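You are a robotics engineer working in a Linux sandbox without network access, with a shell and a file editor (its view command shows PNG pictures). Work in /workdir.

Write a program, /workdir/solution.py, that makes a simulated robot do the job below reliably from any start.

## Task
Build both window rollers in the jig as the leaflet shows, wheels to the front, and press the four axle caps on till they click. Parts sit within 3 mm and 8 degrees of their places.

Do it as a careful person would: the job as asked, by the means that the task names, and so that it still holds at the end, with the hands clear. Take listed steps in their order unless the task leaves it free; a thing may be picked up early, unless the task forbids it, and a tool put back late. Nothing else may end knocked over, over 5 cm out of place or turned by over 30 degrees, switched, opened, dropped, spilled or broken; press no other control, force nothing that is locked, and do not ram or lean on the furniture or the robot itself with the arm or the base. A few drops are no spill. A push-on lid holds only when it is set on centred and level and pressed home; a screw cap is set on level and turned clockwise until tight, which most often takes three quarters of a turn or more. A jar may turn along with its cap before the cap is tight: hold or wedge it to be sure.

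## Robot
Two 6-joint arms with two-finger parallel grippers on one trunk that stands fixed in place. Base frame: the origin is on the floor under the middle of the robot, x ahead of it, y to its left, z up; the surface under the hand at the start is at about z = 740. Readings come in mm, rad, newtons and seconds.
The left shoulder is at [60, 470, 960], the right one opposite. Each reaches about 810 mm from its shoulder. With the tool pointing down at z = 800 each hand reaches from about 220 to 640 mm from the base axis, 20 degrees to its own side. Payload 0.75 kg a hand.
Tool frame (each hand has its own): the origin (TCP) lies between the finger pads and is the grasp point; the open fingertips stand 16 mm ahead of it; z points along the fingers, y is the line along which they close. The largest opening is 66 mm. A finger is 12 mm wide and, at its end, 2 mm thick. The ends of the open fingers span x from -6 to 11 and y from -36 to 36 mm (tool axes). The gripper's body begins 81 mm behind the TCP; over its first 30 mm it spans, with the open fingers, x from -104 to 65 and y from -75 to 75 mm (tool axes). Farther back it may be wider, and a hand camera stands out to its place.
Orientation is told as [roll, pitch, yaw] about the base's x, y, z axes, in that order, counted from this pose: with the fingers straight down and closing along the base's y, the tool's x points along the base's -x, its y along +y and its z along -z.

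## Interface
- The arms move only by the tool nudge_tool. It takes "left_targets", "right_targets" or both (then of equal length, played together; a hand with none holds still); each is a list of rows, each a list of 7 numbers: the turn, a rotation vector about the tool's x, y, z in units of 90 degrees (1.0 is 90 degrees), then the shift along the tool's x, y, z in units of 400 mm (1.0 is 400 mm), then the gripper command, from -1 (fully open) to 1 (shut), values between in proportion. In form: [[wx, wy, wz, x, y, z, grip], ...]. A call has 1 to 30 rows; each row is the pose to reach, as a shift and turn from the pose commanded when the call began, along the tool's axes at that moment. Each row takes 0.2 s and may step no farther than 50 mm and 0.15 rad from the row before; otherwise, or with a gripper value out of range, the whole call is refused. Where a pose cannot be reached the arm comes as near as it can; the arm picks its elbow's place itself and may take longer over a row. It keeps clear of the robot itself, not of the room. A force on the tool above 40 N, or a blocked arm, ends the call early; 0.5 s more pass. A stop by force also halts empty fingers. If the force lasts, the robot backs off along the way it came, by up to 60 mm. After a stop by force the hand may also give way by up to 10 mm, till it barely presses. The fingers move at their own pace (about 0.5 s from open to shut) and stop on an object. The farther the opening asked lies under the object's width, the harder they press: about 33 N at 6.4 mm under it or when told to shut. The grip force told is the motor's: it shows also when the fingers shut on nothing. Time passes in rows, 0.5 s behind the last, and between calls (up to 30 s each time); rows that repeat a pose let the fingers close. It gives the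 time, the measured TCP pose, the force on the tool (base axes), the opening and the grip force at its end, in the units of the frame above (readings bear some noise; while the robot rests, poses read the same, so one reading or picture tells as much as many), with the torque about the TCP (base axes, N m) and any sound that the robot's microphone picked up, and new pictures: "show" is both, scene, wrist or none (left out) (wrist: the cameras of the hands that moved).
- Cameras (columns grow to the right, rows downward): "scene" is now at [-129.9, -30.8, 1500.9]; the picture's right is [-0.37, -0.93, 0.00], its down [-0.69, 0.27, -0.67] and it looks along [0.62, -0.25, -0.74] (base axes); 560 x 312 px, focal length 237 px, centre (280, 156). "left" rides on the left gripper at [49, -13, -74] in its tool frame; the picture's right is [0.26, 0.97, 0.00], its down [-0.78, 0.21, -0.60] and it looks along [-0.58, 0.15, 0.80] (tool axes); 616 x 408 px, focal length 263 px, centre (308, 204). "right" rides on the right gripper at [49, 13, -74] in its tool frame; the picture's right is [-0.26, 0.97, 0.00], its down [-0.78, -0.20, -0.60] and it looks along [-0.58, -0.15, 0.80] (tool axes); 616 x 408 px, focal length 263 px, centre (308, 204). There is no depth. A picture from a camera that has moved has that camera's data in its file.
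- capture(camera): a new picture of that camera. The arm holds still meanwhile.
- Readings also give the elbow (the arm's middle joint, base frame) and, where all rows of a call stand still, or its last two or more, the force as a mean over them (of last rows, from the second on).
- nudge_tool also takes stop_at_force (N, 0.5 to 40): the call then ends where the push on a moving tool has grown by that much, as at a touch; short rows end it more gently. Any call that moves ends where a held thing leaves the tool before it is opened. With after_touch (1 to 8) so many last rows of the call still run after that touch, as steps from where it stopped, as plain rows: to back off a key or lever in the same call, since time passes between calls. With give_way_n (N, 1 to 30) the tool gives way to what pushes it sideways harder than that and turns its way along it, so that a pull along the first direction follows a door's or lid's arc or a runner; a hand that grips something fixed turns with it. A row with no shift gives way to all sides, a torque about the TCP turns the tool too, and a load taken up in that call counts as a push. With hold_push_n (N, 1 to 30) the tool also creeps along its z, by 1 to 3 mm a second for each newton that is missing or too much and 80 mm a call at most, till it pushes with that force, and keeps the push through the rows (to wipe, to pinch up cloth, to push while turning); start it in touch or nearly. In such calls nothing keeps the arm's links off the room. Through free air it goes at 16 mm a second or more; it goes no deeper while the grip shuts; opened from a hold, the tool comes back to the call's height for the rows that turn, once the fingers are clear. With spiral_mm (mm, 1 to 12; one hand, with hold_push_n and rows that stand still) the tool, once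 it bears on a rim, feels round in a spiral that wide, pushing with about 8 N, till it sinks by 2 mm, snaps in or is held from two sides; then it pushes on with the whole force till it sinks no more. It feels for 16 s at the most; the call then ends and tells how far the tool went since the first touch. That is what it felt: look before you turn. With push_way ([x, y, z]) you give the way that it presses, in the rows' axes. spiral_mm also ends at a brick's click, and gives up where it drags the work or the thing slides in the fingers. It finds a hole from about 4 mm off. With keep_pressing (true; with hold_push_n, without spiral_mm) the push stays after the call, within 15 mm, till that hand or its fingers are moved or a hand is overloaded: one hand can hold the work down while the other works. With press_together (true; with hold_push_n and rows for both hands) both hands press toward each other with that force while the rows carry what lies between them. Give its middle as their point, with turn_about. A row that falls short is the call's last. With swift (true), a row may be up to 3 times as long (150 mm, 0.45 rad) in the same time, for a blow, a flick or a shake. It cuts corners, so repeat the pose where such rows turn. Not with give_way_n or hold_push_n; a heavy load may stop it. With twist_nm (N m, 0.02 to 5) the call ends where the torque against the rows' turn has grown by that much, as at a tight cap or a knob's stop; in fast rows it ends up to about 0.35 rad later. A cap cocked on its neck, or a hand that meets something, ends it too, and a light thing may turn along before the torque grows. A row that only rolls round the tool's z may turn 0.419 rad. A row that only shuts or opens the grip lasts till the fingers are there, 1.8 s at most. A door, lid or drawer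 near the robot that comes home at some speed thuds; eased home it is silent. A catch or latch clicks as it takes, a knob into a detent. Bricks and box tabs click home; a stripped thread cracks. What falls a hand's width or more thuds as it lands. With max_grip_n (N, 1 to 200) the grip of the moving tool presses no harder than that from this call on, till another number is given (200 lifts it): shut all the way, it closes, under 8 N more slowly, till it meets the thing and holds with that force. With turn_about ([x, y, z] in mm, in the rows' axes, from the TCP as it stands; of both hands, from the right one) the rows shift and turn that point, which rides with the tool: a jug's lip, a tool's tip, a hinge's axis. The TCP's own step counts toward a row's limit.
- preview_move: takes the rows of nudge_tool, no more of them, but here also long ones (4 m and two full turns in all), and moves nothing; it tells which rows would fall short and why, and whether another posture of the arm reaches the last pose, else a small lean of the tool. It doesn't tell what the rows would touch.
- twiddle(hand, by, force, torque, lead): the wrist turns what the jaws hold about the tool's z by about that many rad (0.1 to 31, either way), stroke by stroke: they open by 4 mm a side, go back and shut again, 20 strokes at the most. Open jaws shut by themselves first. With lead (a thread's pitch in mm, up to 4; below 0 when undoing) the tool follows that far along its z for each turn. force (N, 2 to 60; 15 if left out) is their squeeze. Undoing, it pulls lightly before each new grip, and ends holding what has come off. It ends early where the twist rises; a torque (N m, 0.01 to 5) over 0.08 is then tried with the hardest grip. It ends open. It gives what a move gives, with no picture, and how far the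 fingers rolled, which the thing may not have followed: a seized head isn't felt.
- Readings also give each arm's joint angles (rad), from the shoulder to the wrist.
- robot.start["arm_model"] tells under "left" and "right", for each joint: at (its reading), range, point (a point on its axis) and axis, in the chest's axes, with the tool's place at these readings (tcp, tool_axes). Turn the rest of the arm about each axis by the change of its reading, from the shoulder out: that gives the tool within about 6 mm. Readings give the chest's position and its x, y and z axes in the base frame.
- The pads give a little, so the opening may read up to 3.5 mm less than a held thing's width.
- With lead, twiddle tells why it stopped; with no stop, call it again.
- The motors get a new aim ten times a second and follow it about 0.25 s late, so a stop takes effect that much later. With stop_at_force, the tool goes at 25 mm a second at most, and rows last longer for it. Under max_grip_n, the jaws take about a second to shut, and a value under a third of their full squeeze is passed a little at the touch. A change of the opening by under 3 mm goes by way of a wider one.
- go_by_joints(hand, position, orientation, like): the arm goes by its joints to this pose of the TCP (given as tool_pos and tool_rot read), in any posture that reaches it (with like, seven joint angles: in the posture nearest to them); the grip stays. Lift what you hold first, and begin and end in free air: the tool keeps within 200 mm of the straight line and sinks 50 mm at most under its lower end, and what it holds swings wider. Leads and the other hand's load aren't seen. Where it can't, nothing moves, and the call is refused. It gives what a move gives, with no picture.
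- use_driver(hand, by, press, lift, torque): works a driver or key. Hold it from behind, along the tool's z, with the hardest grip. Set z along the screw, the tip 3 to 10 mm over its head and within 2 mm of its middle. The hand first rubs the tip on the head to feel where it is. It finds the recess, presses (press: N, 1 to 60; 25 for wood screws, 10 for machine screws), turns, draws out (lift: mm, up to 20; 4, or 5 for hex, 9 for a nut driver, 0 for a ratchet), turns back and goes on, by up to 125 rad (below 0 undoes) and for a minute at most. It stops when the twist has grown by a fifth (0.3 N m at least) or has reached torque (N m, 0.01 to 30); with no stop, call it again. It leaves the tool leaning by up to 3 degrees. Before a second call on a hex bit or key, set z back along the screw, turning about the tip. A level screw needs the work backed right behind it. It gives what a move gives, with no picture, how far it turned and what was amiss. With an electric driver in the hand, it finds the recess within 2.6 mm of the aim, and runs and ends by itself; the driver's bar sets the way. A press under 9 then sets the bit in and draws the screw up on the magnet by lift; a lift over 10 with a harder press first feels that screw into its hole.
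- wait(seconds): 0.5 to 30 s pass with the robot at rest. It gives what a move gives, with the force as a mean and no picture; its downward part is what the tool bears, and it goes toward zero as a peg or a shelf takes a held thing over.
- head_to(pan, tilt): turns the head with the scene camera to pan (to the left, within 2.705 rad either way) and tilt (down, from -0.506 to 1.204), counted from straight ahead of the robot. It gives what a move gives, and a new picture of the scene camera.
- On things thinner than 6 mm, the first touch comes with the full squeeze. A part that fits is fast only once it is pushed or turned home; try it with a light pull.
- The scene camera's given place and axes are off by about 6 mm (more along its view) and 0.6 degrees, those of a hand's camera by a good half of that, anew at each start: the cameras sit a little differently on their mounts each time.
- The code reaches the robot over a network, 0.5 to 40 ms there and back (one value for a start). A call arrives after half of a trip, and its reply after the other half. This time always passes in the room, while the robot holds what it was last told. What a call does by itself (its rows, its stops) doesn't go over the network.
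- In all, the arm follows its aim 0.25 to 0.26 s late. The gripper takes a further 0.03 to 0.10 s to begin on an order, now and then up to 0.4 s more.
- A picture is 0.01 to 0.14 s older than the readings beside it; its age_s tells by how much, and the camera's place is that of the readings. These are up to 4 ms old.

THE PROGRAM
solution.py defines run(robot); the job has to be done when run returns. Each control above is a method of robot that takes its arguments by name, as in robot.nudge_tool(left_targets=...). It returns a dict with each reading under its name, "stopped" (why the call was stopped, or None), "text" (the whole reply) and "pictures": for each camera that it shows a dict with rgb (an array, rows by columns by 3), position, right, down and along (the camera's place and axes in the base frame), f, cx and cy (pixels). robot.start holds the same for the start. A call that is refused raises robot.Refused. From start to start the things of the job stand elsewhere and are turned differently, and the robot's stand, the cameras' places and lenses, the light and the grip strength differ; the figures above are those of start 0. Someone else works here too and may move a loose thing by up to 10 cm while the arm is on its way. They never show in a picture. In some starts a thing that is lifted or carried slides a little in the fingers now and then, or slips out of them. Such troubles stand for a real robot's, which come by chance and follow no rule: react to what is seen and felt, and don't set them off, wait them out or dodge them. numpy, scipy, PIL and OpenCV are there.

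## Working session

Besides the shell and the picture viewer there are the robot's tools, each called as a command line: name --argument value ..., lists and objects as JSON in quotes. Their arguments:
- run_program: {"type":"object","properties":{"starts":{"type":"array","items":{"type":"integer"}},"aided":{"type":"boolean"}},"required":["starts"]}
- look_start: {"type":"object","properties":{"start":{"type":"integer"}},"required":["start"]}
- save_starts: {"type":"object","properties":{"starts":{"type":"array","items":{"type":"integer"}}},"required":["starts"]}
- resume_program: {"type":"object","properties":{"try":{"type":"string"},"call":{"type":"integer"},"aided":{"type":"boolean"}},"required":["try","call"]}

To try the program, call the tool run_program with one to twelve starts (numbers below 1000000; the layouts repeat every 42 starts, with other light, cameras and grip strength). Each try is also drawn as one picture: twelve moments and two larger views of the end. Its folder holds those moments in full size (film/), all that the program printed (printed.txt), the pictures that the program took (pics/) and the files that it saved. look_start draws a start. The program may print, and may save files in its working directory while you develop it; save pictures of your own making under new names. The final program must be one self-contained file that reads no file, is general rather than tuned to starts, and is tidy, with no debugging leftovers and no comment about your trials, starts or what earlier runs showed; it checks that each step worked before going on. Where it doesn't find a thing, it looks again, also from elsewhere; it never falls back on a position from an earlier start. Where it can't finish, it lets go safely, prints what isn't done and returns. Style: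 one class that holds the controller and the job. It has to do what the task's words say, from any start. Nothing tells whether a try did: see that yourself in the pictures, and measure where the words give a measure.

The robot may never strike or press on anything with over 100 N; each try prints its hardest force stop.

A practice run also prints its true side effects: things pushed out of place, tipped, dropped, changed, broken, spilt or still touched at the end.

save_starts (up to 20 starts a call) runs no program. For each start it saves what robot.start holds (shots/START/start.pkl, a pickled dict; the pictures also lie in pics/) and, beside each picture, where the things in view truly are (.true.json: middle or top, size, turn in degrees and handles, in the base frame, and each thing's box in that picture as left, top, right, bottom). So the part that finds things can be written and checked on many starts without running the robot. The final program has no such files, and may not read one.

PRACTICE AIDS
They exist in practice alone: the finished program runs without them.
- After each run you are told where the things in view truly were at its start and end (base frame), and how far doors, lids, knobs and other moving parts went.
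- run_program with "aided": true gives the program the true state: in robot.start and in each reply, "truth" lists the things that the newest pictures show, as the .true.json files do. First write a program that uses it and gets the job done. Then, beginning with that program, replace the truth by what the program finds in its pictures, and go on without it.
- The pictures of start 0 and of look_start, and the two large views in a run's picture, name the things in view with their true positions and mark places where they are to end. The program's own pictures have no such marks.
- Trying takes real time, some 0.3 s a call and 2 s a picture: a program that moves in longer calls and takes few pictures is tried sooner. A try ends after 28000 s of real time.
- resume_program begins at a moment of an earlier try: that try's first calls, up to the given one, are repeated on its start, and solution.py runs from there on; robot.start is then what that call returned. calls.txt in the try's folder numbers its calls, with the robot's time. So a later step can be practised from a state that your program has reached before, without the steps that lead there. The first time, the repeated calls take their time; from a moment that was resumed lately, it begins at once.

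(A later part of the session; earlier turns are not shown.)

```bash
cd /workdir && cat src/plan.py src/shapes.py src/find.py
```

```text
def bench_shape():
    """What stands tall around the jig, in its axes: the leaning leaflets and the kit of the next work place."""
    shape = new_shape()
    for z in range(0, 290, 6):
        for y in ((-300, 218), (400, 850)):
            add_box(shape, (98 + 0.36 * z, 260), y, (z, z + 6))
    for x, y in ((-45, 358), (-97, 443), (30, 426)):
        add_post(shape, x, y, 30, (0, 127))
    add_box(shape, (-225, -145), (412, 450), (0, 142))
    add_box(shape, (-240, 96), (470, 850), (0, 60))
    return sampled(shape)


def grips(x, y, low, touch, azimuths, width, opening, cost=0.0, ahead=0.0, leans=(5, 15, 25, 33, 39, 43, 46)):
    """Ways to pinch a part at (x, y): the fingertips' middle at the height touch, their corners not under low."""
    ways = []
    for azimuth in np.radians(azimuths):
        for lean in np.radians(leans):
            rot, past = leaning(azimuth, lean), ahead * np.sin(lean) * np.array([np.cos(azimuth), np.sin(azimuth)])
            middle = np.r_[past + (x, y), max(touch, low + 4.9 * np.sin(lean))]
            ways.append(SimpleNamespace(pose=frame(rot, middle - rot @ TIP), width=width, opening=opening,
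                                        cost=cost + (lean - 0.4) ** 2 + 0.5 * ramp(lean, 0.68, 0.8)))
    return ways


TIP, HEEL = np.array([3.55, 0.0, 16.2]), np.array([-0.5, 0.0, 16.2])
BENCH, BENCH_AREA = bench_shape(), ((-242, 245), (-293, 410))
KINDS = {
    'housing': SimpleNamespace(
        on='jig', seats=[flat(x, 0, 16, -np.pi / 2) for x in (34, -34)], entry=7.8, release=0, turns=1,
        grips=grips(0, 12.75, 6.6, 9, (0, 180), 4.5, 13)
        + [grip for x in (-31, 31) for grip in grips(x, -7, 13, 17, range(0, 360, 20), 6, 16, 1.2, 3, (15, 27, 36, 43))]),
    'wheel': SimpleNamespace(
        on='housing', seats=[flat(x, -7, 4.5) for x in (-31, 31)], entry=21.5, release=10.5, turns=24,
        grips=grips(0, 0, 1.8, 4.3, [0], 29.6, 40, ahead=2)),
    'spacer': SimpleNamespace(
        on='housing', seats=[flat(0, -3.2, 4.5)], entry=8.4, release=6, turns=2,
        grips=grips(0, 0, 5.3, 0, [0], 20.8, 31, ahead=4) + grips(0, 0, 5.3, 0, [90], 24.6, 35, ahead=4)
        + grips(0, 0, 5, 0, (50, 130), 32.2, 42, 1.5, 7) + grips(0, 0, 5, 0, (40, 60, 120, 140), 31.8, 42, 2.2, 8)),
    'plate': SimpleNamespace(
        on='housing', seats=[flat(0, 0, 14.7)], entry=11.3, release=0, turns=1,
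        grips=grips(0, 4, 6.5, 9, (0, 180), 3.1, 14) + grips(0, 4, 7, 11, (90, 270), 24, 35, 0.5, 2)
        + grips(0, 4, 7, 11, (78, 102, 258, 282), 24, 35, 1.0, 3)
        + grips(0, 4, 7, 11, (69, 111, 249, 291), 23.5, 35, 2.0, 4)),
    'cap': SimpleNamespace(
        on='housing', seats=[flat(x, -7, 17.2) for x in (-31, 31)], entry=8.8, release=0, turns=24,
        grips=grips(0, 0, 3, 5.5, [0], 13.9, 25, ahead=2)),
}


def tip_height(tool):
    return apply(tool, TIP[None])[0, 2] - TABLE


def finger_points(opening):
    """Points all over both fingers, in tool axes."""
    low, high = finger_corners(0)[:2].reshape(2, 2, 4, 3).transpose(1, 0, 2, 3)
    cuts = [low[0] + share * (high[0] - low[0]) for share in (0, 0.08, 0.17, 0.28, 0.4, 0.6, 0.8, 1)] + [high[1]]
    points = np.concatenate([np.concatenate([cut, (cut + cut[[1, 3, 0, 2]]) / 2]) for cut in cuts])
    points = points + np.multiply.outer(opening, [[0, 0.5, 0]])
    return np.concatenate([points, points * [1, -1, 1]], -2)


def body_points(hand, q, tool):
    """Points on the gripper's rail, bracket, camera and wrist, and under the forearm."""
    own = [(x, y, z) for x, z in ((-25, -81), (25, -81), (-35, -111)) for y in np.linspace(-75, 75, 9)]
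    own += [(x, y, z) for x, z in ((-104, -97), (-85, -94), (-65, -90), (65, -68), (80, -110)) for y in (-28, 0, 28)]
    own += [(x, y, z) for x, y in ((-38, 0), (38, 0), (0, -38), (0, 38)) for z in (-140, -170, -200, -230)]
    _, points, axes = forward(hand, q)
    forearm = [points[..., 3, :] + share * (points[..., 2, :] - points[..., 3, :]) + side * axes[..., 1, :] - 40 * UP
               for share in (0, 0.1, 0.2, 0.35) for side in (-25, 0, 25)]
    return np.concatenate([apply(tool, np.array(own, float)), np.stack(forearm, -2)], -2)


def relief(placed):
    """Maps of the height over the bench, with everything widened by 1, by 4 and by 11 mm."""
    heights, pieces = np.zeros((1000, 1800), np.float32), []
    heights[:190] = 100
    for shape, pose in placed:
        pieces += [apply(pose, np.stack(np.meshgrid(*box.T), -1).reshape(-1, 3)) for box in shape.boxes]
        pieces += [apply(pose, np.array([(x + radius * np.cos(a), y + radius * np.sin(a), z)
                                         for a in np.arange(16) * np.pi / 8 for z in ends]))
                   for x, y, radius, *ends in shape.posts]
    for piece in sorted(pieces, key=lambda piece: piece[:, 2].max()):
        outline = cv2.convexHull((piece[:, 1::-1] + (900, 0)).round().astype(np.int32))
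        cv2.fillConvexPoly(heights, outline, piece[:, 2].max() - TABLE)
    return [cv2.dilate(heights, cv2.getStructuringElement(cv2.MORPH_ELLIPSE, (size, size))) for size in (3, 9, 23)]


def clearance(heights, points):
    """How far the lowest of each set of points stays above a height map."""
    return (points[..., 2] - TABLE - lookup(heights, points[..., 1::-1] + (900, 0))).min(-1)


def awkwardness(q):
    """A cost for a posture, which grows toward the joints' limits and is endless beyond them."""
    within = ((q > (-2.6, -1.6, 0.43, -1.9, 0.28, -2.92)) & (q < (2.6, 1.2, 2.7, 1.9, 2.08, 2.92))).all(-1)
    cost = 1.5 * ramp(q[..., 1], 1.05, 1.2) ** 2 + ramp(-q[..., 4], -0.6, -0.28) ** 2 + 0.4 * q[..., 3] ** 2
    return np.where(within, cost + ramp(np.abs(q[..., 5]), 2.6, 2.92) + ramp(q[..., 4], 1.8, 2.08), np.inf)


def overlaps(thing, other):
    """Whether the other thing stands so near that both cannot be where they seem."""
    reach = thing.shape.points[:, :2].max(0) + other.shape.points[:, :2].max(0).min() - 2
    place = np.abs((np.linalg.inv(thing.pose) @ other.pose)[:3, 3])
    return np.linalg.norm(place[:2] / reach, 2 if not len(thing.shape.boxes) else 4) < 1 and place[2] < 3


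def doubt_on_bench(view, kind, doubt):
    """The spread (camera axes) of a thing that stands level and whose place is known to so many millimetres."""
    shape, axes = SHAPES[kind], np.kron(np.eye(2), view.back[:3, :3])
    turning = 1.3 * doubt / shape.radius if len(shape.boxes) else 0.001
    return axes @ np.diag([doubt, doubt, 0.7 * doubt, 0.01, 0.01, turning]) ** 2 @ axes.T


def best_way_round(view, kind, pose, doubt):
    """The best fit of a part that stands on the bench near this pose (camera axes), whichever way round."""
    turns = KINDS[kind].turns
    fits = [match(view, SHAPES[kind], pose @ flat(0, 0, 0, yaw), doubt_on_bench(view, kind, doubt))
            for yaw in (0, np.pi / turns)[:1 + (turns <= 2)]]
    return max(filter(None, fits), key=lambda fit: fit.score, default=None)


def new_shape():
    return SimpleNamespace(boxes=[], posts=[], lines=[], rings=[], tubes=[])


def add_box(shape, x, y, z, edges='tbv'):
    """A box with those of its top, bottom and vertical edges that show in pictures."""
    x, y = sorted(x), sorted(y)
    shape.boxes.append(list(zip(x, y, z)))
    corners = [(x[0], y[0]), (x[1], y[0]), (x[1], y[1]), (x[0], y[1])]
    for a, b in zip(corners, corners[1:] + corners[:1]):
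        ends = {'t': ((*a, z[1]), (*b, z[1])), 'b': ((*a, z[0]), (*b, z[0])), 'v': ((*a, z[0]), (*a, z[1]))}
        shape.lines += [ends[edge] for edge in edges]


def add_post(shape, x, y, radius, z, edges='tv'):
    shape.posts.append((x, y, radius, *z))
    shape.rings += [(x, y, radius, z[edge == 't']) for edge in edges if edge in 'tb']
    if 'v' in edges:
        shape.tubes.append((x, y, radius, *z))


def jig_shape():
    shape, top = new_shape(), 16.0
    add_box(shape, (-66.6, 66.6), (-84, 84), (0, top), 'tv')
    for row in (-34, 34):
        for side in (-1, 1):
            shape.rings += [(np.sign(row) * 57.8, side * 75.8, 3.7, top + 0.6)] * 4  # The screws stand out most.
            add_box(shape, (row + side * 16.8, row + side * 21.5), (-50, 50), (top, top + 3.8), '')
            add_box(shape, (row - 15, row + 15), (side * 57.7, side * 64.5), (top, top + 7.8), 't')
            shape.lines += [((row + side * x, -50, top + z), (row + side * x, 50, top + z))
                            for x, z in ((15.5, 0), (16.8, 3.8), (21.5, 3.8), (21.5, 0))]
            shape.lines += [((row - 15, side * y, top), (row + 15, side * y, top)) for y in (56.5, 64.5)]
    return sampled(shape)


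def housing_shape():
    shape, floor, top = new_shape(), 4.5, 14.7
    add_box(shape, (-48, 48), (-15, 15), (0, floor), '')
    add_box(shape, (-48, 48), (10.5, 15), (0, top), '')
    shape.lines += [((-x, y, z), (x, y, z)) for x, y, z in (
        (56, -15, 0), (56, 15, 0), (48, -15, floor), (48, 10.5, floor), (48, 10.5, top), (48, 15, top))]
    for side in (-1, 1):
        add_box(shape, (side * 48, side * 56), (-15, 15), (0, top), 'tv')
        shape.lines += [((side * x, -15, z), (side * x, 15, z)) for x, z in ((56, 0), (48, floor))]
        for x, y, radius, tip, height in ((31, -7, 3, 2, 26), (6.5, -3.2, 1.95, 1.15, 12.9)):
            add_post(shape, side * x, y, radius, (floor, height - 1.1), 'v')
            add_post(shape, side * x, y, tip, (height - 1.1, height), 't')
    return sampled(shape)


def wheel_shape():
    shape = new_shape()
    add_post(shape, 0, 0, 14.95, (0, 9.3), 'tb')
    shape.rings += [(0, 0, 6.8, 9.3), (0, 0, 3.3, 9.3)]
    return sampled(shape)


def spacer_shape():
    shape = new_shape()
    add_box(shape, (-12.5, 12.5), (-10.47, 10.47), (0, 9.4))
    shape.rings += [(x, 0, 2.3, 9.4) for x in (-6.5, 6.5)]
    return sampled(shape)


def plate_shape():
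    shape = new_shape()
    add_box(shape, (-56, 56), (-15, 15), (0, 2.5), 't')
    add_box(shape, (-11.9, 11.9), (2.45, 5.6), (2.5, 17.6))
    shape.rings += [(x, -7, 3.4, 2.5) for x in (-31, 31)]
    return sampled(shape)


def cap_shape():
    shape = new_shape()
    add_post(shape, 0, 0, 6.85, (0, 9.9), 'tbv')
    add_post(shape, 0, 0, 5, (9.9, 12.1), 't')
    return sampled(shape)


def finger_shape(width):
    """The edges by which both fingers stand out in their own camera, in tool axes."""
    shape = new_shape()
    for side in (-1, 1):
        tip = np.array([[8.42, 2.0, 16.2], [-1.33, 0, 16.2], [8.42, 0, 16.2]]) + [0, width / 2, 0]
        lines = [(tip[0], tip[0] + [6.97, 14.55, -34]), (tip[1], tip[1] + [-14.83, 4.03, -42]), (tip[1], tip[2])]
        shape.lines += list(np.array(lines) * [1, side, 1])
    return sampled(shape)


def sampled(shape):
    """Adds points along the shape's edges, a millimetre apart, with their directions and strand numbers."""
    points, tangents = [], []
    for a, b in np.array(shape.lines, float):
        length = np.linalg.norm(b - a)
        count = max(1, int(length))
        points.append(a + np.outer((np.arange(count) + 0.5) / count, b - a))
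        tangents.append(np.tile((b - a) / length, (count, 1)))
    for x, y, radius, z in shape.rings:
        angle = np.linspace(0, 2 * np.pi, int(2 * np.pi * radius), endpoint=False)
        points.append(np.c_[x + radius * np.cos(angle), y + radius * np.sin(angle), 0 * angle + z])
        tangents.append(np.c_[-np.sin(angle), np.cos(angle), 0 * angle])
    shape.strands = np.repeat(np.arange(len(points)), [len(strand) for strand in points])
    shape.points, shape.tangents = np.vstack(points), np.vstack(tangents)
    shape.boxes = np.array(shape.boxes, float).reshape(-1, 2, 3)
    shape.radius = np.hypot(*shape.points[:, :2].T).max()
    shape.height = shape.points[:, 2].max()
    return shape


SHAPES = {'jig': jig_shape(), 'housing': housing_shape(), 'wheel': wheel_shape(), 'spacer': spacer_shape(),
          'plate': plate_shape(), 'cap': cap_shape()}


def ramp(value, low, high):
    return np.clip((value - low) / (high - low), 0, 1)


def tint(kind, light, red, yellow):
    """How much a colour, told as its difference from the bench's wood, looks like that of a kind of part."""
    grey = ramp(-yellow, 0.06, 0.14) * ramp(-red, -0.1, 0.04)
    return {'housing': grey, 'wheel': grey * ramp(light, 0.0, 0.2), 'spacer': ramp(red, 0.15, 0.35),
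            'cap': np.maximum(grey * ramp(-light, -0.35, -0.15), ramp(-light, 0.4, 0.7)),
            'plate': np.maximum(ramp(yellow, 0.04, 0.14) * ramp(-red, -0.1, -0.04), ramp(light, 0.2, 0.4))}[kind]


def stencil(shape, yaw, cell):
    """A filter that sets a shape's footprint against the ground around it."""
    size = int((shape.radius + 10) / cell)
    grid = np.moveaxis(np.mgrid[-size:size + 1, -size:size + 1], 0, -1) * cell @ about(2, yaw)[:2, :2]
    half = np.abs(shape.points[:, :2]).max(0)
    outside = (np.abs(grid) - half).max(-1) if len(shape.boxes) else np.linalg.norm(grid, axis=-1) - shape.radius
    inner, outer = outside < -1, (outside > 3) & (outside < 9)
    return (inner / inner.sum() - outer / outer.sum()).astype(np.float32)


def patches(view, pixels, usable, kind, cell, yaws):
    """Cells of a grid on the bench, with a yaw each, where the colours suggest a part; the likeliest first."""
    colour = cv2.GaussianBlur(np.log(view.rgb.astype(np.float32) + 8), (0, 0), 0.6)
    colour = cv2.remap(colour, pixels.astype(np.float32), None, cv2.INTER_LINEAR, borderMode=cv2.BORDER_REPLICATE)
    channels = colour.mean(2), colour[..., 0] - colour[..., 1], colour[..., 1] - colour[..., 2]
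    likeness = (usable * tint(kind, *(c - np.median(c[usable]) for c in channels))).astype(np.float32)
    answers = np.array([cv2.filter2D(likeness, -1, stencil(SHAPES[kind], yaw, cell)) for yaw in yaws])
    best, gap, found = answers.max(0) * usable, int(max(12, SHAPES[kind].radius / 3) / cell), []
    while len(found) < 8 and best.max() > 0.3:
        row, column = np.unravel_index(best.argmax(), best.shape)
        found.append(((row, column), yaws[answers[:, row, column].argmax()]))
        best[max(row - gap, 0):row + gap, max(column - gap, 0):column + gap] = 0
    return found
```

```bash
cd /workdir && cat dev/hooks.py dev/logw.py dev/long.py; ls runs | tail -20; ls runs/017_start13 | head
```

```text
import sys as _sys, time as _time
_T = open('trace.txt', 'w'); _D = [0]; _N = [0]; _LOG = [None]
np.set_printoptions(suppress=True, precision=2, linewidth=200)


def _say(*a):
    print('%4d' % _N[0], ' ' * _D[0] + ' '.join(map(str, a)), file=_T, flush=True)


def _wrap(name, before=None, after=None):
    f = getattr(RollerBuilder, name, None)
    if f is None: return
    def g(s, *a, **k):
        if before: before(s, *a, **k)
        _D[0] += 1
        try: r = f(s, *a, **k)
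        except Mishap as e:
            if not hasattr(e, 'said'): _say('MISHAP', name, e); e.said = 1
            raise
        finally: _D[0] -= 1
        if after: after(s, r, *a, **k)
        return r
    setattr(RollerBuilder, name, g)


def _p(pose): return np.r_[pose[:3, 3], np.degrees(yaw_of(pose))].round(1)
def _call(s, r, name, **k):
    _N[0] += 1
    for l in s.reading['text'].split('\n'):
        if not l.startswith(('left', 'right', 'clock', 'chest', 'head', 'stops so')) and l.strip() and 'picture' not in l[:30]: _say('TEXT', l[:160])
def _sight(s, fit, arm, view, thing, start=None):
    if fit: view.__dict__.setdefault('fits', []).append((thing.kind, bool(thing.holder), fit.good, fit.score, fit.edges.share, fit.surprise, fit.pose, fit.twist, fit.edges.pixels.astype(np.float32)))
def _look(s, r, arm, view=None):
    fits = r.__dict__.pop('fits', [])
    _say('look', arm.name[0], *['%s%s%s%.2f/%.1f/%.0f' % (k[:2], '*' * h, '=' if g else '!', sc, sh, su) for k, h, g, sc, sh, su, *_ in fits if h or not g or k in ('jig', 'housing', 'fingers')], 'n', len(s.things))
    if arm.load: _say(' held', arm.load.pose[:3, 3], 'tilt', np.degrees(turn_of((s.tool(arm) @ arm.load.pose)[:3, :3] @ about(2, -yaw_of(s.tool(arm) @ arm.load.pose)))[:2]), 'w', s.reading[arm.name + '_grip_width'])
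    s.robot._put('look', {}, dict(n=_N[0], hand=arm.name, fits=fits, back=r.back, mount=s.mount(arm), error=arm.error, tool=s.tool(arm), width=s.reading[arm.name + '_grip_width'],
                                  things=[(t.kind, t.holder and t.holder.name, t.pose, bool(t.seat)) for t in s.things]))
def _plan(s, p, kind, *a):
    gi = [g is p.grip for g in KINDS[kind].grips].index(True)
    _say('PLAN', kind, p.arm.name, 'grip w%.0f az%.0f lean%.0f' % (p.grip.width, np.degrees(np.arctan2(p.grip.pose[1, 2], p.grip.pose[0, 2])), np.degrees(np.arccos(-p.grip.pose[2, 2]))), 'cost %.1f' % p.cost, _p(p.part.pose), '->', _p(p.goal), 'seat' if p.seat else 'HOP', 'clock', s.reading['clock'], 'cpu %.0f' % _time.process_time())
def _slide0(s, arm, *a, **k): s._q0 = s.joints(arm); s._a0 = arm.aim
def _slide(s, r, arm, point, goal, wrist=None, *a, **k):
    q = s.joints(arm)
    _say('slide', 'err', (apply(s.tool(arm), point[None])[0] - goal), 'z %.1f' % (goal[2] - TABLE), 'dq', (1000 * (q - s._q0)).round().astype(int), 'da', (1000 * (arm.aim - s._a0)).round().astype(int), 'lag', (1000 * (q - arm.aim)).round().astype(int))
_wrap('locate', lambda s, arm, *a: setattr(s, '_v0', s.spread[arm.slot.start, arm.slot.start]), lambda s, r, arm, *a: (r is None or s.spread[arm.slot.start, arm.slot.start] > s._v0) and _say('LOCATE', 'lost' if r is None else 'doubt'))
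_wrap('call', None, _call); _wrap('sight', None, _sight); _wrap('look', None, _look); _wrap('plan', None, _plan); _wrap('slide', _slide0, _slide)
_wrap('survey', None, lambda s, r: [_say('thing', t.kind, _p(t.pose)) for t in s.things] + [_say(a.name, np.degrees(a.error[:6]), a.error[6:9], a.error[15:18]) for a in s.arms])
_wrap('set_opening', None, lambda s, r, arm, o: _say('open', o, r))
_wrap('lower', None, lambda s, r, plan, h, *a, **k: _say('lower to %.1f got %.1f' % (h, r), s.reading[plan.arm.name + '_contact_force']))
_wrap('fly', None, lambda s, r, arm, goal, *a, **k: _say('fly', arm.name, goal, 'err', (1000 * (s.joints(arm) - goal)).round().astype(int)))
_wrap('press', lambda s, *a, **k: _say('press'), lambda s, r, *a, **k: _say('pressed', r))
_wrap('glide', None, lambda s, r, arm, aims, *a, **k: len(aims) == 1 and _say('glide', s.tool(arm)[:3, 3], s.reading[arm.name + '_contact_force'], (1000 * (s.joints(arm) - arm.aim)).round().astype(int)))
_wrap('sits', lambda s, part, *a, **k: _say('SEAT', part.kind, twist_between(s.seated_pose(part), part.pose) * [1, 1, 1, 57, 57, 57], '%.2f' % part.score))
for _n in ('pick', 'place', 'align', 'search', 'free_hand', 'release', 'confirm', 'insert', 'tamp'): _wrap(_n, lambda s, *a, _n=_n, **k: _say(_n))
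_wrap('find_jig', None, lambda s, r, view, *a: _say('JIG', r and (round(r.score, 2), _p(np.linalg.inv(view.back) @ r.pose))))
_wrap('survey', None, lambda s, r: s.robot._put('survey', {}, dict(things=[(t.kind, t.pose) for t in s.things])))


import pickle as _pickle, time as _time


class _Logged:
    def __init__(s, robot):
        s._r = robot; s.start = robot.start; s.Refused = robot.Refused
        s._f = open('log.pkl', 'wb'); s._t = _time.time(); s._put('start', {}, robot.start)
    def _put(s, name, k, o):
        o = dict(o)
        if o.get('pictures'):
            o['pictures'] = {c: {**p, 'rgb': cv2.imencode('.png', p['rgb'])[1]} for c, p in o['pictures'].items()}
        o['real'] = _time.time() - s._t; o['cpu'] = _time.process_time()
        _pickle.dump((name, k, o), s._f); s._f.flush()
    def __getattr__(s, name):
        def call(**k):
            o = getattr(s._r, name)(**k); s._put(name, k, o); return o
        return call


_run = run


def run(robot):
    import signal, faulthandler
    limit = globals().get('_LIMIT', 1500)
    def late(*a): raise SystemError('watchdog')
    try:
        signal.signal(signal.SIGALRM, late); signal.alarm(limit)
    except ValueError: pass
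    faulthandler.dump_traceback_later(limit + 30, exit=True, file=open('hang.txt', 'w'))
    _run(_Logged(robot))
    signal.alarm(0); faulthandler.cancel_dump_traceback_later()

_LIMIT = 4500
rp_014_start11
rp_014_start15
rp_015_start1
rp_015_start12
rp_015_start13
rp_015_start14
rp_015_start2
rp_015_start26
rp_015_start28
rp_015_start33
rp_015_start7
rp_015_start9
rp_016_start100
rp_016_start101
rp_016_start13
rp_016_start44
rp_016_start58
rp_016_start68
rp_016_start7
rp_016_start74
calls.txt
film
film.png
hang.txt
log.pkl
pics
printed.txt
solution.py
trace.txt
```

```bash
cd /workdir && awk '$1>=296 && $1<=350' runs/017_start13/trace.txt | grep -v '^ *[0-9]* *glide' | uniq | cut -c1-200 | head -90
```

```text
 296   look l n 15
 297  slide err [ 0.85 -1.01  0.77] z 38.6 dq [  3  59  18 -10 -82  27] da [  3  61  23 -12 -72  30] lag [-1  7  3 -3  0  1]
 297  confirm
 298   look l n 15
 299  open 35 35.1
 300  slide err [ 0.19 -0.05 -2.33] z 23.6 dq [  0  26  19 -10 -56  16] da [ -2  21  22 -11 -58  17] lag [ 1 13  1 -2  1  5]
 301  slide err [0.01 0.21 2.33] z 17.6 dq [ 0  3  0 -1 -1  0] da [  0  10 -10   0   0   0] lag [ 2  5 11 -3  1  5]
 302  slide err [-1.55  1.53 -1.35] z 6.9 dq [  0  33 -12   2  -1   0] da [  0  33 -18   0   0   0] lag [ 2  6 17 -1 -1  5]
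 303  open 0 23.8
 304  slide err [-0.27 -0.82 -0.44] z 40.0 dq [  0 -63  -9   9  74 -16] da [  0 -95  -6  20  74 -24] lag [ 2 40  6 -8  2  7]
 305  look l sp*=0.83/0.7/3 n 15
 305   held [ 1.89 -0.08 22.35] tilt [3.08 0.21] w 23.8
 305 place
 306  slide err [-0.23  0.26  0.26] z 66.0 dq [  0 -48 -11  10  59 -17] da [  0 -43 -18   5  63 -11] lag [ 2 36 13 -2 -2  1]
 309  fly left [-0.9   0.89  0.96  0.26  1.3   1.68] err [ 2 -2  7  2 -6 -7]
 310   LOCATE lost
 310  look l pl!0.21/0.4/4 ca!0.10/0.9/4 ca!0.10/0.9/2 ca!0.15/0.5/4 ho=0.47/0.5/2 ji=0.59/0.3/6 sp*=0.83/0.7/2 n 15
 310   held [ 2.38  0.08 22.04] tilt [-0.98  2.42] w 23.8
 311  slide err [ 0.35  0.15 -2.9 ] z 12.1 dq [ -22   71   67   68 -141  -88] da [ -21   64   88   67 -152  -95] lag [ 3 13 -1 -2  2  1]
 312   slide err [ 1.93 -2.1   4.35] z 1.1 dq [  0  16 -18   0  -1   4] da [ -1  22 -32   0   0   0] lag [ 4  6 13 -2  1  5]
 312  lower to 1.0 got 5.3 [-3.0, 3.4, 2.7]
 313   slide err [-0.34 -0.44  0.87] z -1.9 dq [ -3  10   3   4  -2 -10] da [ 0  8 14  0  0  0] lag [ 1  9  2  2  0 -5]
 313  lower to -2.0 got -1.1 [-0.3, 0.8, 2.8]
 313  release
 314   open 29.6 29.6
 315   slide err [ 1.52 -0.06  1.32] z 66.0 dq [   0 -105  -14   -8  105   38] da [   2 -133  -33  -12  116   41] lag [ -1  36  24   6 -12  -5]
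 316   open 66.0 65.9
 317   look l ca!0.05/0.4/2 ho=0.52/0.5/2 ho=0.52/0.5/2 ji=0.66/0.3/3 n 15
 317 search
 317 PLAN spacer right grip w25 az90 lean25 cost 0.9 [451.5  60.2 740.  -59.6] -> [ 615.8 -106.2  766.5  -90.3] seat clock 692.8 cpu 113
 317 pick
 318   fly left [ 0.   -0.29  1.97  0.    1.45  1.62] err [-4  1 -6  5  0 -4]
 319  fly right [ 1.    0.98  0.82 -0.22  0.95 -2.6 ] err [ 2 -2  5 -2  1  5]
 319  confirm
 320   look r n 15
 321  slide err [-1.25 -2.96 -4.2 ] z 39.4 dq [  1  51  26 -21 -65  39] da [  2  51  38 -20 -73  38] lag [ 0  6 10  0  3  1]
 321  confirm
 322   look r n 15
 323  open 35 34.7
 324  slide err [-0.31 -1.22 -3.97] z 24.4 dq [ -1  16  23  -9 -59  11] da [ -4  12  24 -11 -56  16] lag [ 3 10 10  1 -3 -1]
 325  slide err [1.2  0.55 3.06] z 18.4 dq [ -1   4 -11   1   0   1] da [  4   9 -22   0   0   0] lag [-1  5 21  1 -2  0]
 326  slide err [0.82 0.8  0.2 ] z 7.7 dq [  2  34 -23  -5   0   5] da [  1  30 -17   0   0   0] lag [ 0  9 16 -4 -3  5]
 327  open 0 23.8
 328  slide err [0.89 0.08 1.36] z 40.0 dq [  0 -57  -2   8  56 -17] da [ -3 -86  -9  11  63 -16] lag [ 3 40 18 -5 -5  4]
 329  look r sp*=0.79/0.6/1 n 15
 329   held [-2.51  0.02 22.05] tilt [ 0.34 -0.62] w 23.8
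 329 place
 330  slide err [-0.13 -0.2  -0.67] z 66.0 dq [  0 -33 -16  10  52 -17] da [  0 -37 -16   6  49 -14] lag [ 3 43 17 -1 -2  1]
 331  fly right [ 0.67  1.07  0.65 -0.29  1.09 -2.4 ] err [-3 -2  4  0 -3  1]
 332  look r ca!0.08/1.0/2 ca!0.12/1.0/2 ho=0.78/0.7/2 ho=0.72/0.3/4 ji=0.65/0.4/2 sp*=0.65/0.6/1 n 15
 332   held [-2.29  0.02 22.1 ] tilt [ 0.13 -0.99] w 23.8
 332  align
 333   slide err [-0.61  1.85 -0.5 ] z 39.8 dq [  0  57 -23   6 -28  14] da [ -3  57 -25   9 -34   8] lag [ 3  5 26 -1 -4  5]
 334   look r ho=0.81/0.6/1 ho=0.76/0.2/2 ji=0.70/0.4/2 sp*=0.68/0.6/2 n 15
 334    held [-2.27  0.06 21.54] tilt [ 1.24 -0.07] w 23.8
 335    slide err [1.05 2.   1.31] z 35.3 dq [ -2   8  -3   2 -10  -3] da [-2 10 -5  0  0  0] lag [  3   3  28   0 -14   2]
 335   lower to 14.9 got 16.2 [1.9, 0.9, 1.2]
 336   look r ho=0.80/0.6/1 ho=0.69/0.2/2 ji=0.67/0.4/2 sp*=0.70/0.6/1 n 15
 336    held [-2.25  0.07 21.19] tilt [1.08 0.32] w 23.8
 337    slide err [-1.57 -1.2  -1.37] z 31.3 dq [-1  6  7 -1  5  1] da [-1  6 21  0  0  0] lag [  4   2  14  -1 -11   4]
 337   lower to 10.9 got 9.5 [6.9, 5.3, 7.6]
 337  insert
 338    slide err [-0.2  -0.54  0.24] z 24.4 dq [ -2  20 -22   4   2  -6] da [  0  21 -36   0   0   0] lag [ 2  1 28  3 -9 -3]
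 338   lower to 4.0 got 4.2 [-6.3, -4.4, 2.1]
 339    slide err [ 0.1  -0.61 -0.74] z 24.9 dq [ 0  4 -6  0  3 -1] da [ 4  0 -2  0  0  0] lag [-2  5 24  3 -6 -3]
 339   lower to 4.5 got 3.8 [-8.7, -7.3, 1.9]
 339  release
 340   open 29.6 28.5
 341   slide err [1.12 0.7  1.06] z 66.0 dq [  0 -44 -38  10  77 -22] da [ -4 -87 -19  12  62 -24] lag [ 4 48 11 -1 -1  3]
 342   open 66.0 65.5
 343   look r wh!0.27/0.6/2 wh!0.77/0.8/9 wh!0.24/1.0/1 wh!0.23/0.8/5 ho=0.43/0.7/4 ho!0.48/0.7/7 ho=0.69/0.8/2 ji=0.60/0.6/2 n 15
 343  SEAT spacer [-1.61  1.15  9.39  0.65 -1.05  1.22] 0.66
 344  fly right [ 0.67  1.06  0.65 -0.26  1.12 -2.42] err [ -1  -9  14  -4 -14   4]
 345  look r wh!0.24/0.7/1 wh!0.73/0.8/8 wh!0.16/0.8/1 wh!0.28/0.8/4 ho=0.50/0.7/4 ho=0.50/0.7/4 ho=0.69/0.8/3 ji=0.61/0.6/4 n 15
 345  SEAT spacer [-4.3   0.33 14.78  1.32 10.36  1.5 ] 0.61
 346  fly right [ 0.67  0.98  0.66 -0.25  1.18 -2.44] err [  0   3 -14   0   6   2]
 347  look r wh!0.60/0.8/8 wh!0.67/0.9/8 wh!0.13/0.9/4 wh!0.24/0.8/4 ho=0.49/0.7/4 ho=0.50/0.7/4 ho=0.66/0.8/3 ji=0.57/0.6/2 n 15
 347  SEAT spacer [-5.65  0.46  7.73 -0.22  9.45  2.34] 0.80
 347  MISHAP place the spacer does not sit right
 347 free_hand
 348  open 71.5 65.5
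 349  open 66.0 65.5
 350 search
 350 PLAN spacer right grip w25 az90 lean39 cost 1.5 [ 610.3 -105.8  768.1  -87.9] -> [ 615.9 -106.3  766.4  -90.2] seat clock 753.2 cpu 120
 350 pick
```

```bash
cd /workdir && for s in 2 7 11 13 26 1; do echo "== $s"; grep -h MISHAP runs/017_start$s/trace.txt | cut -c1-110 | head -12; done
```

```text
== 2
  57   MISHAP confirm a housing is not where it was seen
 280  MISHAP pick the spacer is not in the fingers
 286   MISHAP confirm a spacer is not where it was seen
 330    MISHAP glide the right arm was stopped: stopped in row 7 (right hand): the held thing left the tool; t
 380  MISHAP pick the spacer is not in the fingers
 386   MISHAP confirm a spacer is not where it was seen
 416      MISHAP glide the right arm was stopped: out of reach
 613  MISHAP pick the fingers did not get down to the cap
== 7
  88  MISHAP pick the fingers did not get down to the housing
 106    MISHAP glide the right arm was stopped: stopped in row 9 (right hand): the held thing left the tool; t
== 11
  28   MISHAP confirm a housing is not where it was seen
 345    MISHAP glide the right arm was stopped: stopped in row 7 (right hand): the held thing left the tool; t
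 440   MISHAP confirm a cap is not where it was seen
== 13
 119  MISHAP pick the fingers did not get down to the wheel
 347  MISHAP place the spacer does not sit right
 360  MISHAP pick the fingers did not get down to the spacer
 375  MISHAP pick the spacer is not in the fingers
 389  MISHAP pick the fingers did not get down to the spacer
 403  MISHAP pick the fingers did not get down to the spacer
 407  MISHAP plan no way to take a spacer
 411  MISHAP plan no way to take a spacer
 415  MISHAP plan no way to take a spacer
 419  MISHAP plan no way to take a spacer
 423  MISHAP plan no way to take a spacer
== 26
 393  MISHAP pick the fingers did not get down to the cap
== 1
 228   MISHAP fly no clear way for the left arm
 232   MISHAP fly no clear way for the left arm
 235   MISHAP fly no clear way for the left arm
 239   MISHAP fly no clear way for the left arm
 243   MISHAP fly no clear way for the left arm
 247   MISHAP fly no clear way for the left arm
 251   MISHAP fly no clear way for the left arm
 255   MISHAP fly no clear way for the left arm
 259   MISHAP fly no clear way for the left arm
 263   MISHAP fly no clear way for the left arm
```

```bash
cd /workdir && t(){ awk -v a=$2 -v b=$3 '$1>=a && $1<=b' runs/017_start$1/trace.txt | grep -v 'glide\|confirm$\|look ' | uniq | cut -c1-170; echo; }; t 2 607 613; t 7 82 88; t 13 113 119; t 26 387 393
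```

```text
 608  slide err [-0.55 -0.1  -2.1 ] z 37.5 dq [ -1  66  22  22 -83 -34] da [  3  99  16  24 -83 -33] lag [-4  6  6  4 -2 -4]
 610  open 25 24.7
 611  slide err [1.54 1.83 0.88] z 22.5 dq [  2  18  13   5 -52  -8] da [  1  17  23  11 -61 -17] lag [-2  8 -3 -2  5  5]
 612  slide err [2.5  1.3  1.95] z 16.5 dq [ -2  10   1   5 -13 -11] da [ -4  13 -14   0   0   0] lag [-1  4 12  3 -8 -6]
 613  slide err [-2.81 -1.32 -3.18] z 5.8 dq [ 0 32 -7 -1  9  0] da [ 2 26 -7  0  0  0] lag [-2 10 12  2  0 -6]
 613  MISHAP pick the fingers did not get down to the cap
 613 free_hand

  82  slide err [-0.09  1.58  1.89] z 49.0 dq [  0  51  16  30 -67 -40] da [ -2  54  24  24 -63 -30] lag [ 1  3  8  2  0 -6]
  84  open 16 15.5
  85  slide err [1.64 1.08 0.06] z 34.0 dq [  0  23  14  13 -50 -22] da [ -1  18  27  22 -57 -33] lag [ 1 10 -5 -8  8  6]
  86  slide err [0.84 0.26 0.69] z 28.0 dq [ 0  8  1  0 -4  0] da [ 3 11 -6  0  0  0] lag [-2  8  2 -8  4  6]
  87  slide err [0.17 1.15 1.32] z 17.3 dq [  0  24 -12   8  -5  -4] da [  1  25 -26   0   0   0] lag [-2  6 16  1 -1  2]
  88  slide err [-1.95 -1.79 -3.02] z 17.0 dq [-1  0 15  4 -6 -5] da [-4 -1 17  0  0  0] lag [ 1  7 14  5 -7 -4]
  88  MISHAP pick the fingers did not get down to the housing
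  88 free_hand

 113  slide err [ 0.9  -0.23  0.17] z 36.3 dq [ -3  45  28  -2 -85   9] da [ -6  47  39  -3 -87  12] lag [ 2  7  2  2  2 -2]
 115  open 40 40.2
 116  slide err [ 0.18 -0.31 -0.55] z 21.3 dq [  1  16  20  -4 -50  12] da [  4  15  27  -5 -59  10] lag [-1 11 -5  1 12  0]
 117  slide err [1.41 1.68 1.85] z 15.3 dq [  0  10  -5  -3 -12   0] da [  1  15 -26   0   0   0] lag [-1  6 16 -1 -1  0]
 118  slide err [-0.04  1.19  1.18] z 4.6 dq [  3  25 -11  -4  -2   7] da [ 1 25 -9  0  0  0] lag [ 1  6 14 -5 -2  8]
 119  slide err [-1.75 -1.62 -3.15] z 4.3 dq [-1  5  5  5  2 -5] da [-3  0 20  0  0  0] lag [ 2 10  0  0  0  3]
 119  MISHAP pick the fingers did not get down to the wheel
 119 free_hand

 387  slide err [0.32 1.88 2.24] z 37.5 dq [  3  54  25   5 -82   5] da [  7  82  30   7 -91   8] lag [-1  6 -5 -2  8  0]
 389  open 25 25.3
 390  slide err [-0.34  0.3  -0.41] z 22.5 dq [ -1  17  32  -6 -71   1] da [ -6  15  35  -9 -72  -3] lag [ 5  9 -6  1  6  4]
 391  slide err [ 2.32 -0.15  0.92] z 16.5 dq [ -3  15 -11  -1  -5  -7] da [ -1  18 -29   0   0   0] lag [ 2  6 12  0  1 -3]
 392  slide err [0.76 0.14 0.65] z 5.8 dq [  3  31 -11  -2  -4   5] da [  7  33 -12   0   0   0] lag [-2  4 14 -2 -3  2]
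 393  slide err [-4.85 -1.88 -2.54] z 5.5 dq [ 2  2 15 -1 -3  2] da [ 1 -1 21  0  0  0] lag [-1  7  9 -3 -6  4]
 393  MISHAP pick the fingers did not get down to the cap
 393 free_hand
```

```bash
cd /workdir && t(){ awk -v a=$2 -v b=$3 '$1>=a && $1<=b' runs/017_start$1/trace.txt | grep -v 'confirm$\|look ' | uniq | cut -c1-170; echo; }; grep -h 'PLAN spacer' runs/017_start2/trace.txt | cut -c1-150; t 2 276 281;  t 2 376 380; t 2 410 417
```

```text
 242 PLAN spacer right grip w25 az90 lean39 cost 0.9 [ 384.7 -115.2  740.    33.4] -> [552.  -11.  766.3 -90.5] seat clock 498.8 cpu 71
 269 PLAN spacer right grip w32 az140 lean46 cost 5.6 [424.6 110.9 740.   58.6] -> [619.6 -11.5 766.7 -90.8] seat clock 550.1 cpu 78
 284 PLAN spacer right grip w32 az140 lean46 cost 5.7 [424.6 110.9 740.   58.6] -> [619.6 -11.5 766.7 -90.8] seat clock 576.5 cpu 80
 290 PLAN spacer left grip w25 az90 lean5 cost 7.0 [417.1 108.8 740.   25.7] -> [394.3  36.3 739.9 149.2] HOP clock 586.1 cpu 82
 316 PLAN spacer right grip w32 az140 lean43 cost 4.9 [394.9  35.2 740.  149.2] -> [619.7 -11.4 766.6 -90.7] seat clock 638.5 cpu 86
 347 PLAN spacer left grip w21 az0 lean25 cost 6.3 [364.1 242.1 740.   93.5] -> [395.4 126.  740.  119.3] HOP clock 705.3 cpu 99
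 369 PLAN spacer right grip w32 az140 lean39 cost 5.3 [397.8 122.9 740.  119.2] -> [619.5 -11.  766.6 -90.7] seat clock 745.6 cpu 101
 384 PLAN spacer right grip w32 az140 lean43 cost 5.9 [397.8 122.9 740.  119. ] -> [619.5 -11.  766.6 -90.7] seat clock 774.3 cpu 103
 390 PLAN spacer right grip w32 az140 lean39 cost 5.5 [398.2 108.6 740.   78. ] -> [619.5 -11.  766.6 -90.7] seat clock 783.4 cpu 105
 430 PLAN spacer right grip w32 az120 lean46 cost 6.0 [398.9 109.9 740.   77.6] -> [619.6 -11.  766.6 -90.6] seat clock 877.1 cpu 114
 276  slide err [0.03 1.18 1.82] z 19.5 dq [  0  15 -18   1   0  -3] da [  0  16 -25   0   0   0] lag [ 4  8 15  6  5 -5]
 277  slide err [1.03 0.97 0.77] z 8.8 dq [ -1  32 -24  -4  -1   3] da [ -1  28 -19   0   0   0] lag [ 3 12  9  2  4 -2]
 278  slide err [0.71 1.57 1.14] z 8.5 dq [ 0 -1  1  3 -4 -2] da [  6 -33   8   0   0   0] lag [-3 44  2  5  0 -4]
 279  slide err [0.38 1.53 1.07] z 8.5 dq [ 0 -1 -1  6  1 -9] da [-1 -2  3  0  0  0] lag [ -2  45  -2  11   1 -12]
 280  open 0 20.4
 280  MISHAP pick the spacer is not in the fingers
 280 free_hand
 281  open 26.4 26.4

 376  open 42 42.0
 377  slide err [-0.64  1.   -1.12] z 25.1 dq [ -1  25  12  43 -37 -48] da [ -1  22  31  43 -44 -49] lag [ 1 10  1  4  3 -5]
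 378  slide err [0.32 1.58 3.28] z 19.1 dq [-1  7 -7  1  0 -2] da [ -1  11 -24   0   0   0] lag [ 1  6 18  5  3 -7]
 379  slide err [0.85 0.13 0.22] z 8.4 dq [  0  28 -12  -4  -7   1] da [ -1  28 -15   0   0   0] lag [ 2  6 21  1 -4 -6]
 380  open 0 19.9
 380  MISHAP pick the spacer is not in the fingers
 380 free_hand

 410    held [-3.45 -0.1  18.57] tilt [ 0.83 -0.63] w 30.7
 411   slide err [-0.92  0.39 -1.25] z 40.0 dq [  2  24 -47 -13  33  11] da [  1  18 -32  -4  22   6] lag [-2  5 25  2 -6 -3]
 412    held [-3.53  0.03 18.11] tilt [-0.05 -0.27] w 30.7
 413    slide err [ 0.95 -0.54  2.56] z 35.5 dq [ -1   3   0  -3 -10   1] da [ -5  13 -13   0   0   0] lag [  3  -5  38  -1 -17  -2]
 413   lower to 14.9 got 17.5 [1.6, 2.8, 1.8]
 414    held [-3.42  0.08 17.79] tilt [-0.01 -1.27] w 30.7
 415    slide err [-1.29 -0.98 -1.73] z 31.5 dq [  0   1  25  11 -23  -9] da [ 6 13 -4  0  0  0] lag [ -3 -16  67  10 -40 -12]
 415   lower to 10.9 got 9.2 [1.8, 1.2, 4.8]
 415  insert
 416      MISHAP glide the right arm was stopped: out of reach
 416 free_hand
 417  slide err [ 4.01  2.49 13.44] z 78.0 dq [ -1 -66 -49 -13  93  20] da [   3 -111  -49  -11   81   18] lag [-4 44  0 -1 12  3]
```

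```bash
cd /workdir && cat src/kin.py | sed -n 1,133p; cat dev/t30.py dev/plantest.py
```

```text
import re
from types import SimpleNamespace

import numpy as np
import cv2
from scipy.spatial.transform import Rotation

TABLE = 740.0
HANDS = ('left', 'right')
SHOULDER = {'left': np.array([60.0, 470.0, 960.0]), 'right': np.array([60.0, -470.0, 960.0])}
SENSE = {'left': np.array([-1, 1, 1, -1, 1, -1]), 'right': np.ones(6)}
UPPER, BEND, FORE, HAND = np.hypot(59.55, 300.0), np.arctan2(59.55, 300.0), 300.0, 199.75
DOWN, UP = np.diag([-1.0, 1.0, -1.0]), np.array([0.0, 0.0, 1.0])


def about(axis, angle):
    angle = np.asarray(angle, float)
    i, j = (axis + 1) % 3, (axis + 2) % 3
    rot = np.zeros(angle.shape + (3, 3))
    rot[..., axis, axis] = 1
    rot[..., i, i] = rot[..., j, j] = np.cos(angle)
    rot[..., j, i] = np.sin(angle)
    rot[..., i, j] = -np.sin(angle)
    return rot


def frame(rot, pos):
    rot, pos = np.asarray(rot, float), np.asarray(pos, float)
    out = np.zeros(np.broadcast_shapes(rot.shape[:-2], pos.shape[:-1]) + (4, 4))
    out[..., :3, :3], out[..., :3, 3], out[..., 3, 3] = rot, pos, 1
    return out


def turn(vector):
    return cv2.Rodrigues(np.asarray(vector, float))[0]


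def turn_of(rot):
    return Rotation.from_matrix(rot).as_rotvec()


def apply(pose, points):
    return points @ np.swapaxes(pose[..., :3, :3], -1, -2) + pose[..., None, :3, 3]


def shifted(pose, twist):
    """The pose moved and turned about its own origin, along the axes it is given in."""
    return frame(turn(twist[3:]) @ pose[..., :3, :3], pose[..., :3, 3] + twist[:3])


def twist_between(pose, goal):
    return np.r_[goal[:3, 3] - pose[:3, 3], turn_of(goal[:3, :3] @ pose[:3, :3].T)]


def raised(pose, height):
    return frame(pose[..., :3, :3], pose[..., :3, 3] + np.multiply.outer(height, UP))


def flat(x, y, z, yaw=0.0):
    return frame(about(2, yaw), np.stack(np.broadcast_arrays(x, y, z), -1))


def lever(arm):
    """What a shift and turn at one point come to at another point, that far away."""
    return np.block([[np.eye(3), np.cross(arm, np.eye(3))], [np.zeros((3, 3)), np.eye(3)]])


def yaw_of(pose):
    return np.arctan2(pose[1, 0] - pose[0, 1], pose[0, 0] + pose[1, 1])


def forward(hand, q):
    """Tool pose and, for each joint, a point on its axis and the axis."""
    q = np.moveaxis(q, -1, 0)
    yaw = about(2, q[0])
    arm = yaw @ about(1, q[1] + q[2])
    rolled = arm @ about(2, q[3])
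    rot = rolled @ about(1, q[4]) @ about(2, q[5])
    elbow = SHOULDER[hand] + UPPER * (yaw @ about(1, q[1] + BEND))[..., 2]
    wrist = elbow + FORE * arm[..., 2]
    points = np.stack(np.broadcast_arrays(SHOULDER[hand], SHOULDER[hand], elbow, wrist, wrist, wrist), -2)
    axes = np.stack([yaw[..., 2], yaw[..., 1], yaw[..., 1], arm[..., 2], rolled[..., 1], rot[..., 2]], -2)
    return frame(rot, wrist + HAND * rot[..., 2]), points, axes


def jacobian(hand, q, point):
    """How each joint shifts and turns a point that rides with the tool."""
    _, points, axes = forward(hand, q)
    return np.vstack([np.cross(axes, point - points).T, axes.T])


def inverse(hand, pose):
    """Joint angles (elbow up, wrist bent forward) of one or many poses; NaN where too far."""
    wrist = pose[..., :3, 3] - HAND * pose[..., :3, 2] - SHOULDER[hand]
    cosine = ((wrist ** 2).sum(-1) - UPPER ** 2 - FORE ** 2) / (2 * UPPER * FORE)
    fold = np.arccos(np.where(np.abs(cosine) <= 1, cosine, np.nan))
    yaw = np.arctan2(wrist[..., 1], wrist[..., 0])
    pitch = (np.arctan2(np.hypot(wrist[..., 0], wrist[..., 1]), wrist[..., 2])
             - np.arctan2(FORE * np.sin(fold), UPPER + FORE * np.cos(fold)))
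    rest = np.swapaxes(about(2, yaw) @ about(1, pitch + fold), -1, -2) @ pose[..., :3, :3]
    return np.stack([yaw, pitch - BEND, fold + BEND, np.arctan2(rest[..., 1, 2], rest[..., 0, 2]),
                     np.arccos(np.clip(rest[..., 2, 2], -1, 1)),
                     np.arctan2(rest[..., 2, 1], -rest[..., 2, 0])], -1)


def leaning(azimuth, lean):
    """Tool axes with the fingers leaning toward the azimuth and the camera on their upper side."""
    return about(2, azimuth) @ about(1, -np.asarray(lean)) @ np.diag([1.0, -1.0, -1.0])


def read_pose(reply, hand):
    return frame(Rotation.from_euler('xyz', reply[hand + '_tool_rot']).as_matrix() @ DOWN, reply[hand + '_tool_pos'])


def read_joints(reply, hand):
    """The coarse joint readings, sharpened by the reading of the tool's pose."""
    q = np.delete(reply[hand + '_joint angles'], 2) * SENSE[hand]
    pose, grain = forward(hand, q)[0], np.repeat([0.08, 0.0004], 3)
    slopes = jacobian(hand, q, pose[:3, 3]) / grain[:, None]
    gap = twist_between(pose, read_pose(reply, hand)) / grain
    return q + np.linalg.solve(slopes.T @ slopes + np.eye(6) / 0.0006 ** 2, slopes.T @ gap)


def friction_lag(hand, q):
    """How far each joint rests from its aim after it has turned forward, and after it has turned back."""
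    tool, points, axes = forward(hand, q)
    shoulder, elbow, wrist = points[..., 1, :], points[..., 2, :], points[..., 3, :]
    weights = [(7.8, (shoulder + elbow) / 2), (7.4, (elbow + wrist) / 2), (8.3, 0.55 * wrist + 0.45 * tool[..., :3, 3])]
    load = [sum(weight * (np.cross(UP, middle - points[..., joint, :]) * axes[..., joint, :]).sum(-1)
                for weight, middle in weights[joint - 1:]) / 1000 for joint in (1, 2, 3)]
    load = np.stack([0 * load[0], *load, 0 * load[0], 0 * load[0]], -1)
    return ((load * [0, 0.85, 0, 9, 0, 0] + [-1.9, -0.65, 1, -2.7, -3.4, -4.2]) / 1000,
            (load * [0, 4.26, 5.04, 9, 0, 0] + [1.9, 2.77, -2.8, 2.7, 4.1, 4.2]) / 1000)
from ana import *
import sys,time
for f in ('plan','job'): exec(open(f'src/{f}.py').read())
A=pickle.load(open('dev/all.pkl','rb'))
def scene(s,upto):
    (jx,jy),T=A[s]; b=RollerBuilder(SimpleNamespace(start={}))
    b.jig=b.new_thing('jig',SHAPES['jig'],flat(jx,jy,740.),np.ones(6)); b.things=[b.jig]
    for kind in KINDS:
        if list(KINDS).index(kind)<list(KINDS).index(upto):
            for on in [t for t in b.things if t.kind==KINDS[kind].on]:
                for p in KINDS[kind].seats: b.things.append(b.new_thing(kind,SHAPES[kind],on.pose@p,np.ones(6))); b.things[-1].seat=1
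        else:
            for t in T:
                if KIND.get(t['name'])==kind: b.things.append(b.new_thing(kind,SHAPES[kind],flat(*t['centre'][:2],740.,np.radians(t['yaw'])),np.ones(6)))
    return b
def show(b,kind,pose,G,seated):
    maps=b.reliefs()
    for arm in b.arms:
      for spin in range(min(KINDS[kind].turns,2)):
        for name,g in G:
            out=[]
            for w in g:
                tool=pose@flat(0,0,0,np.pi*spin)@w.pose; q=b.joints_for(arm,tool); c=max(awkwardness(q),awkwardness(b.joints_for(arm,raised(tool,60))))
                if not np.isfinite(c): out.append('-' if not np.isfinite(q).all() else 'j'); continue
                f=clearance(maps[0],apply(tool,finger_points(w.width+5 if seated else w.opening)))
                bd=clearance(maps[1],np.concatenate([body_points(arm.name,q,tool),apply(raised(tool,30),finger_points(WIDE)[::3])]))
                out.append('c%.1f/f%.0f/b%.0f'%(c,f,bd))
            if any(len(o)>1 for o in out): print(arm.name[0],spin,name,*out)
if __name__=='__main__':
    b=scene(2,'spacer'); pose=raised(b.things[1].pose@KINDS['spacer'].seats[0],6)
    show(b,'spacer',pose,[(a,grips(0,0,5,0,[a],32,42)) for a in (30,40,50,60,70,90,110,120,130,140,150)],True)
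from ana import *
import sys,time
for f in ('plan','job'): exec(open(f'src/{f}.py').read())
A=pickle.load(open('dev/all.pkl','rb'))
for s in map(int,sys.argv[1:]):
    (jx,jy),T=A[s]; b=RollerBuilder(SimpleNamespace(start={})); t0=time.time(); out=[]
    b.jig=b.new_thing('jig',SHAPES['jig'],flat(jx,jy,740.),np.ones(6)); b.things=[b.jig]
    for t in T:
        if t['name'] in KIND: k=KIND[t['name']]; b.things.append(b.new_thing(k,SHAPES[k],flat(*t['centre'][:2],740.,np.radians(t['yaw'])),np.ones(6)))
    for kind,F in KINDS.items():
        seats=[SimpleNamespace(on=t,pose=p) for t in b.things if t.kind==F.on for p in F.seats]
        for it in range(10):
            parts=[t for t in b.things if t.kind==kind and not t.seat]
            if not seats or not parts: break
            try: p=b.plan(kind,parts,seats)
            except Mishap as e: out.append('FAIL '+kind+str([(t.pose[:2,3]-(jx,jy)) for t in parts])); break
            gi=[g is p.grip for g in F.grips].index(True)
            out.append(f"{kind[:2]}{p.arm.name[0].upper()}{np.degrees(np.arctan2(p.grip.pose[1,1],p.grip.pose[0,1])-np.pi/2+np.pi)%360:.0f}/{np.degrees(np.arccos(-p.grip.pose[2,2])):.0f}{'' if p.seat else '~'}:{p.cost:.1f}")
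            p.part.pose=p.seat.on.pose@p.seat.pose if p.seat else p.goal; p.part.seat=p.seat
            seats=[x for x in seats if x is not p.seat]
            for a in b.arms: a.parked=a is not p.arm
    print(s,(jx,jy),len(b.things),f'{time.time()-t0:.0f}s',*out,flush=True)
```

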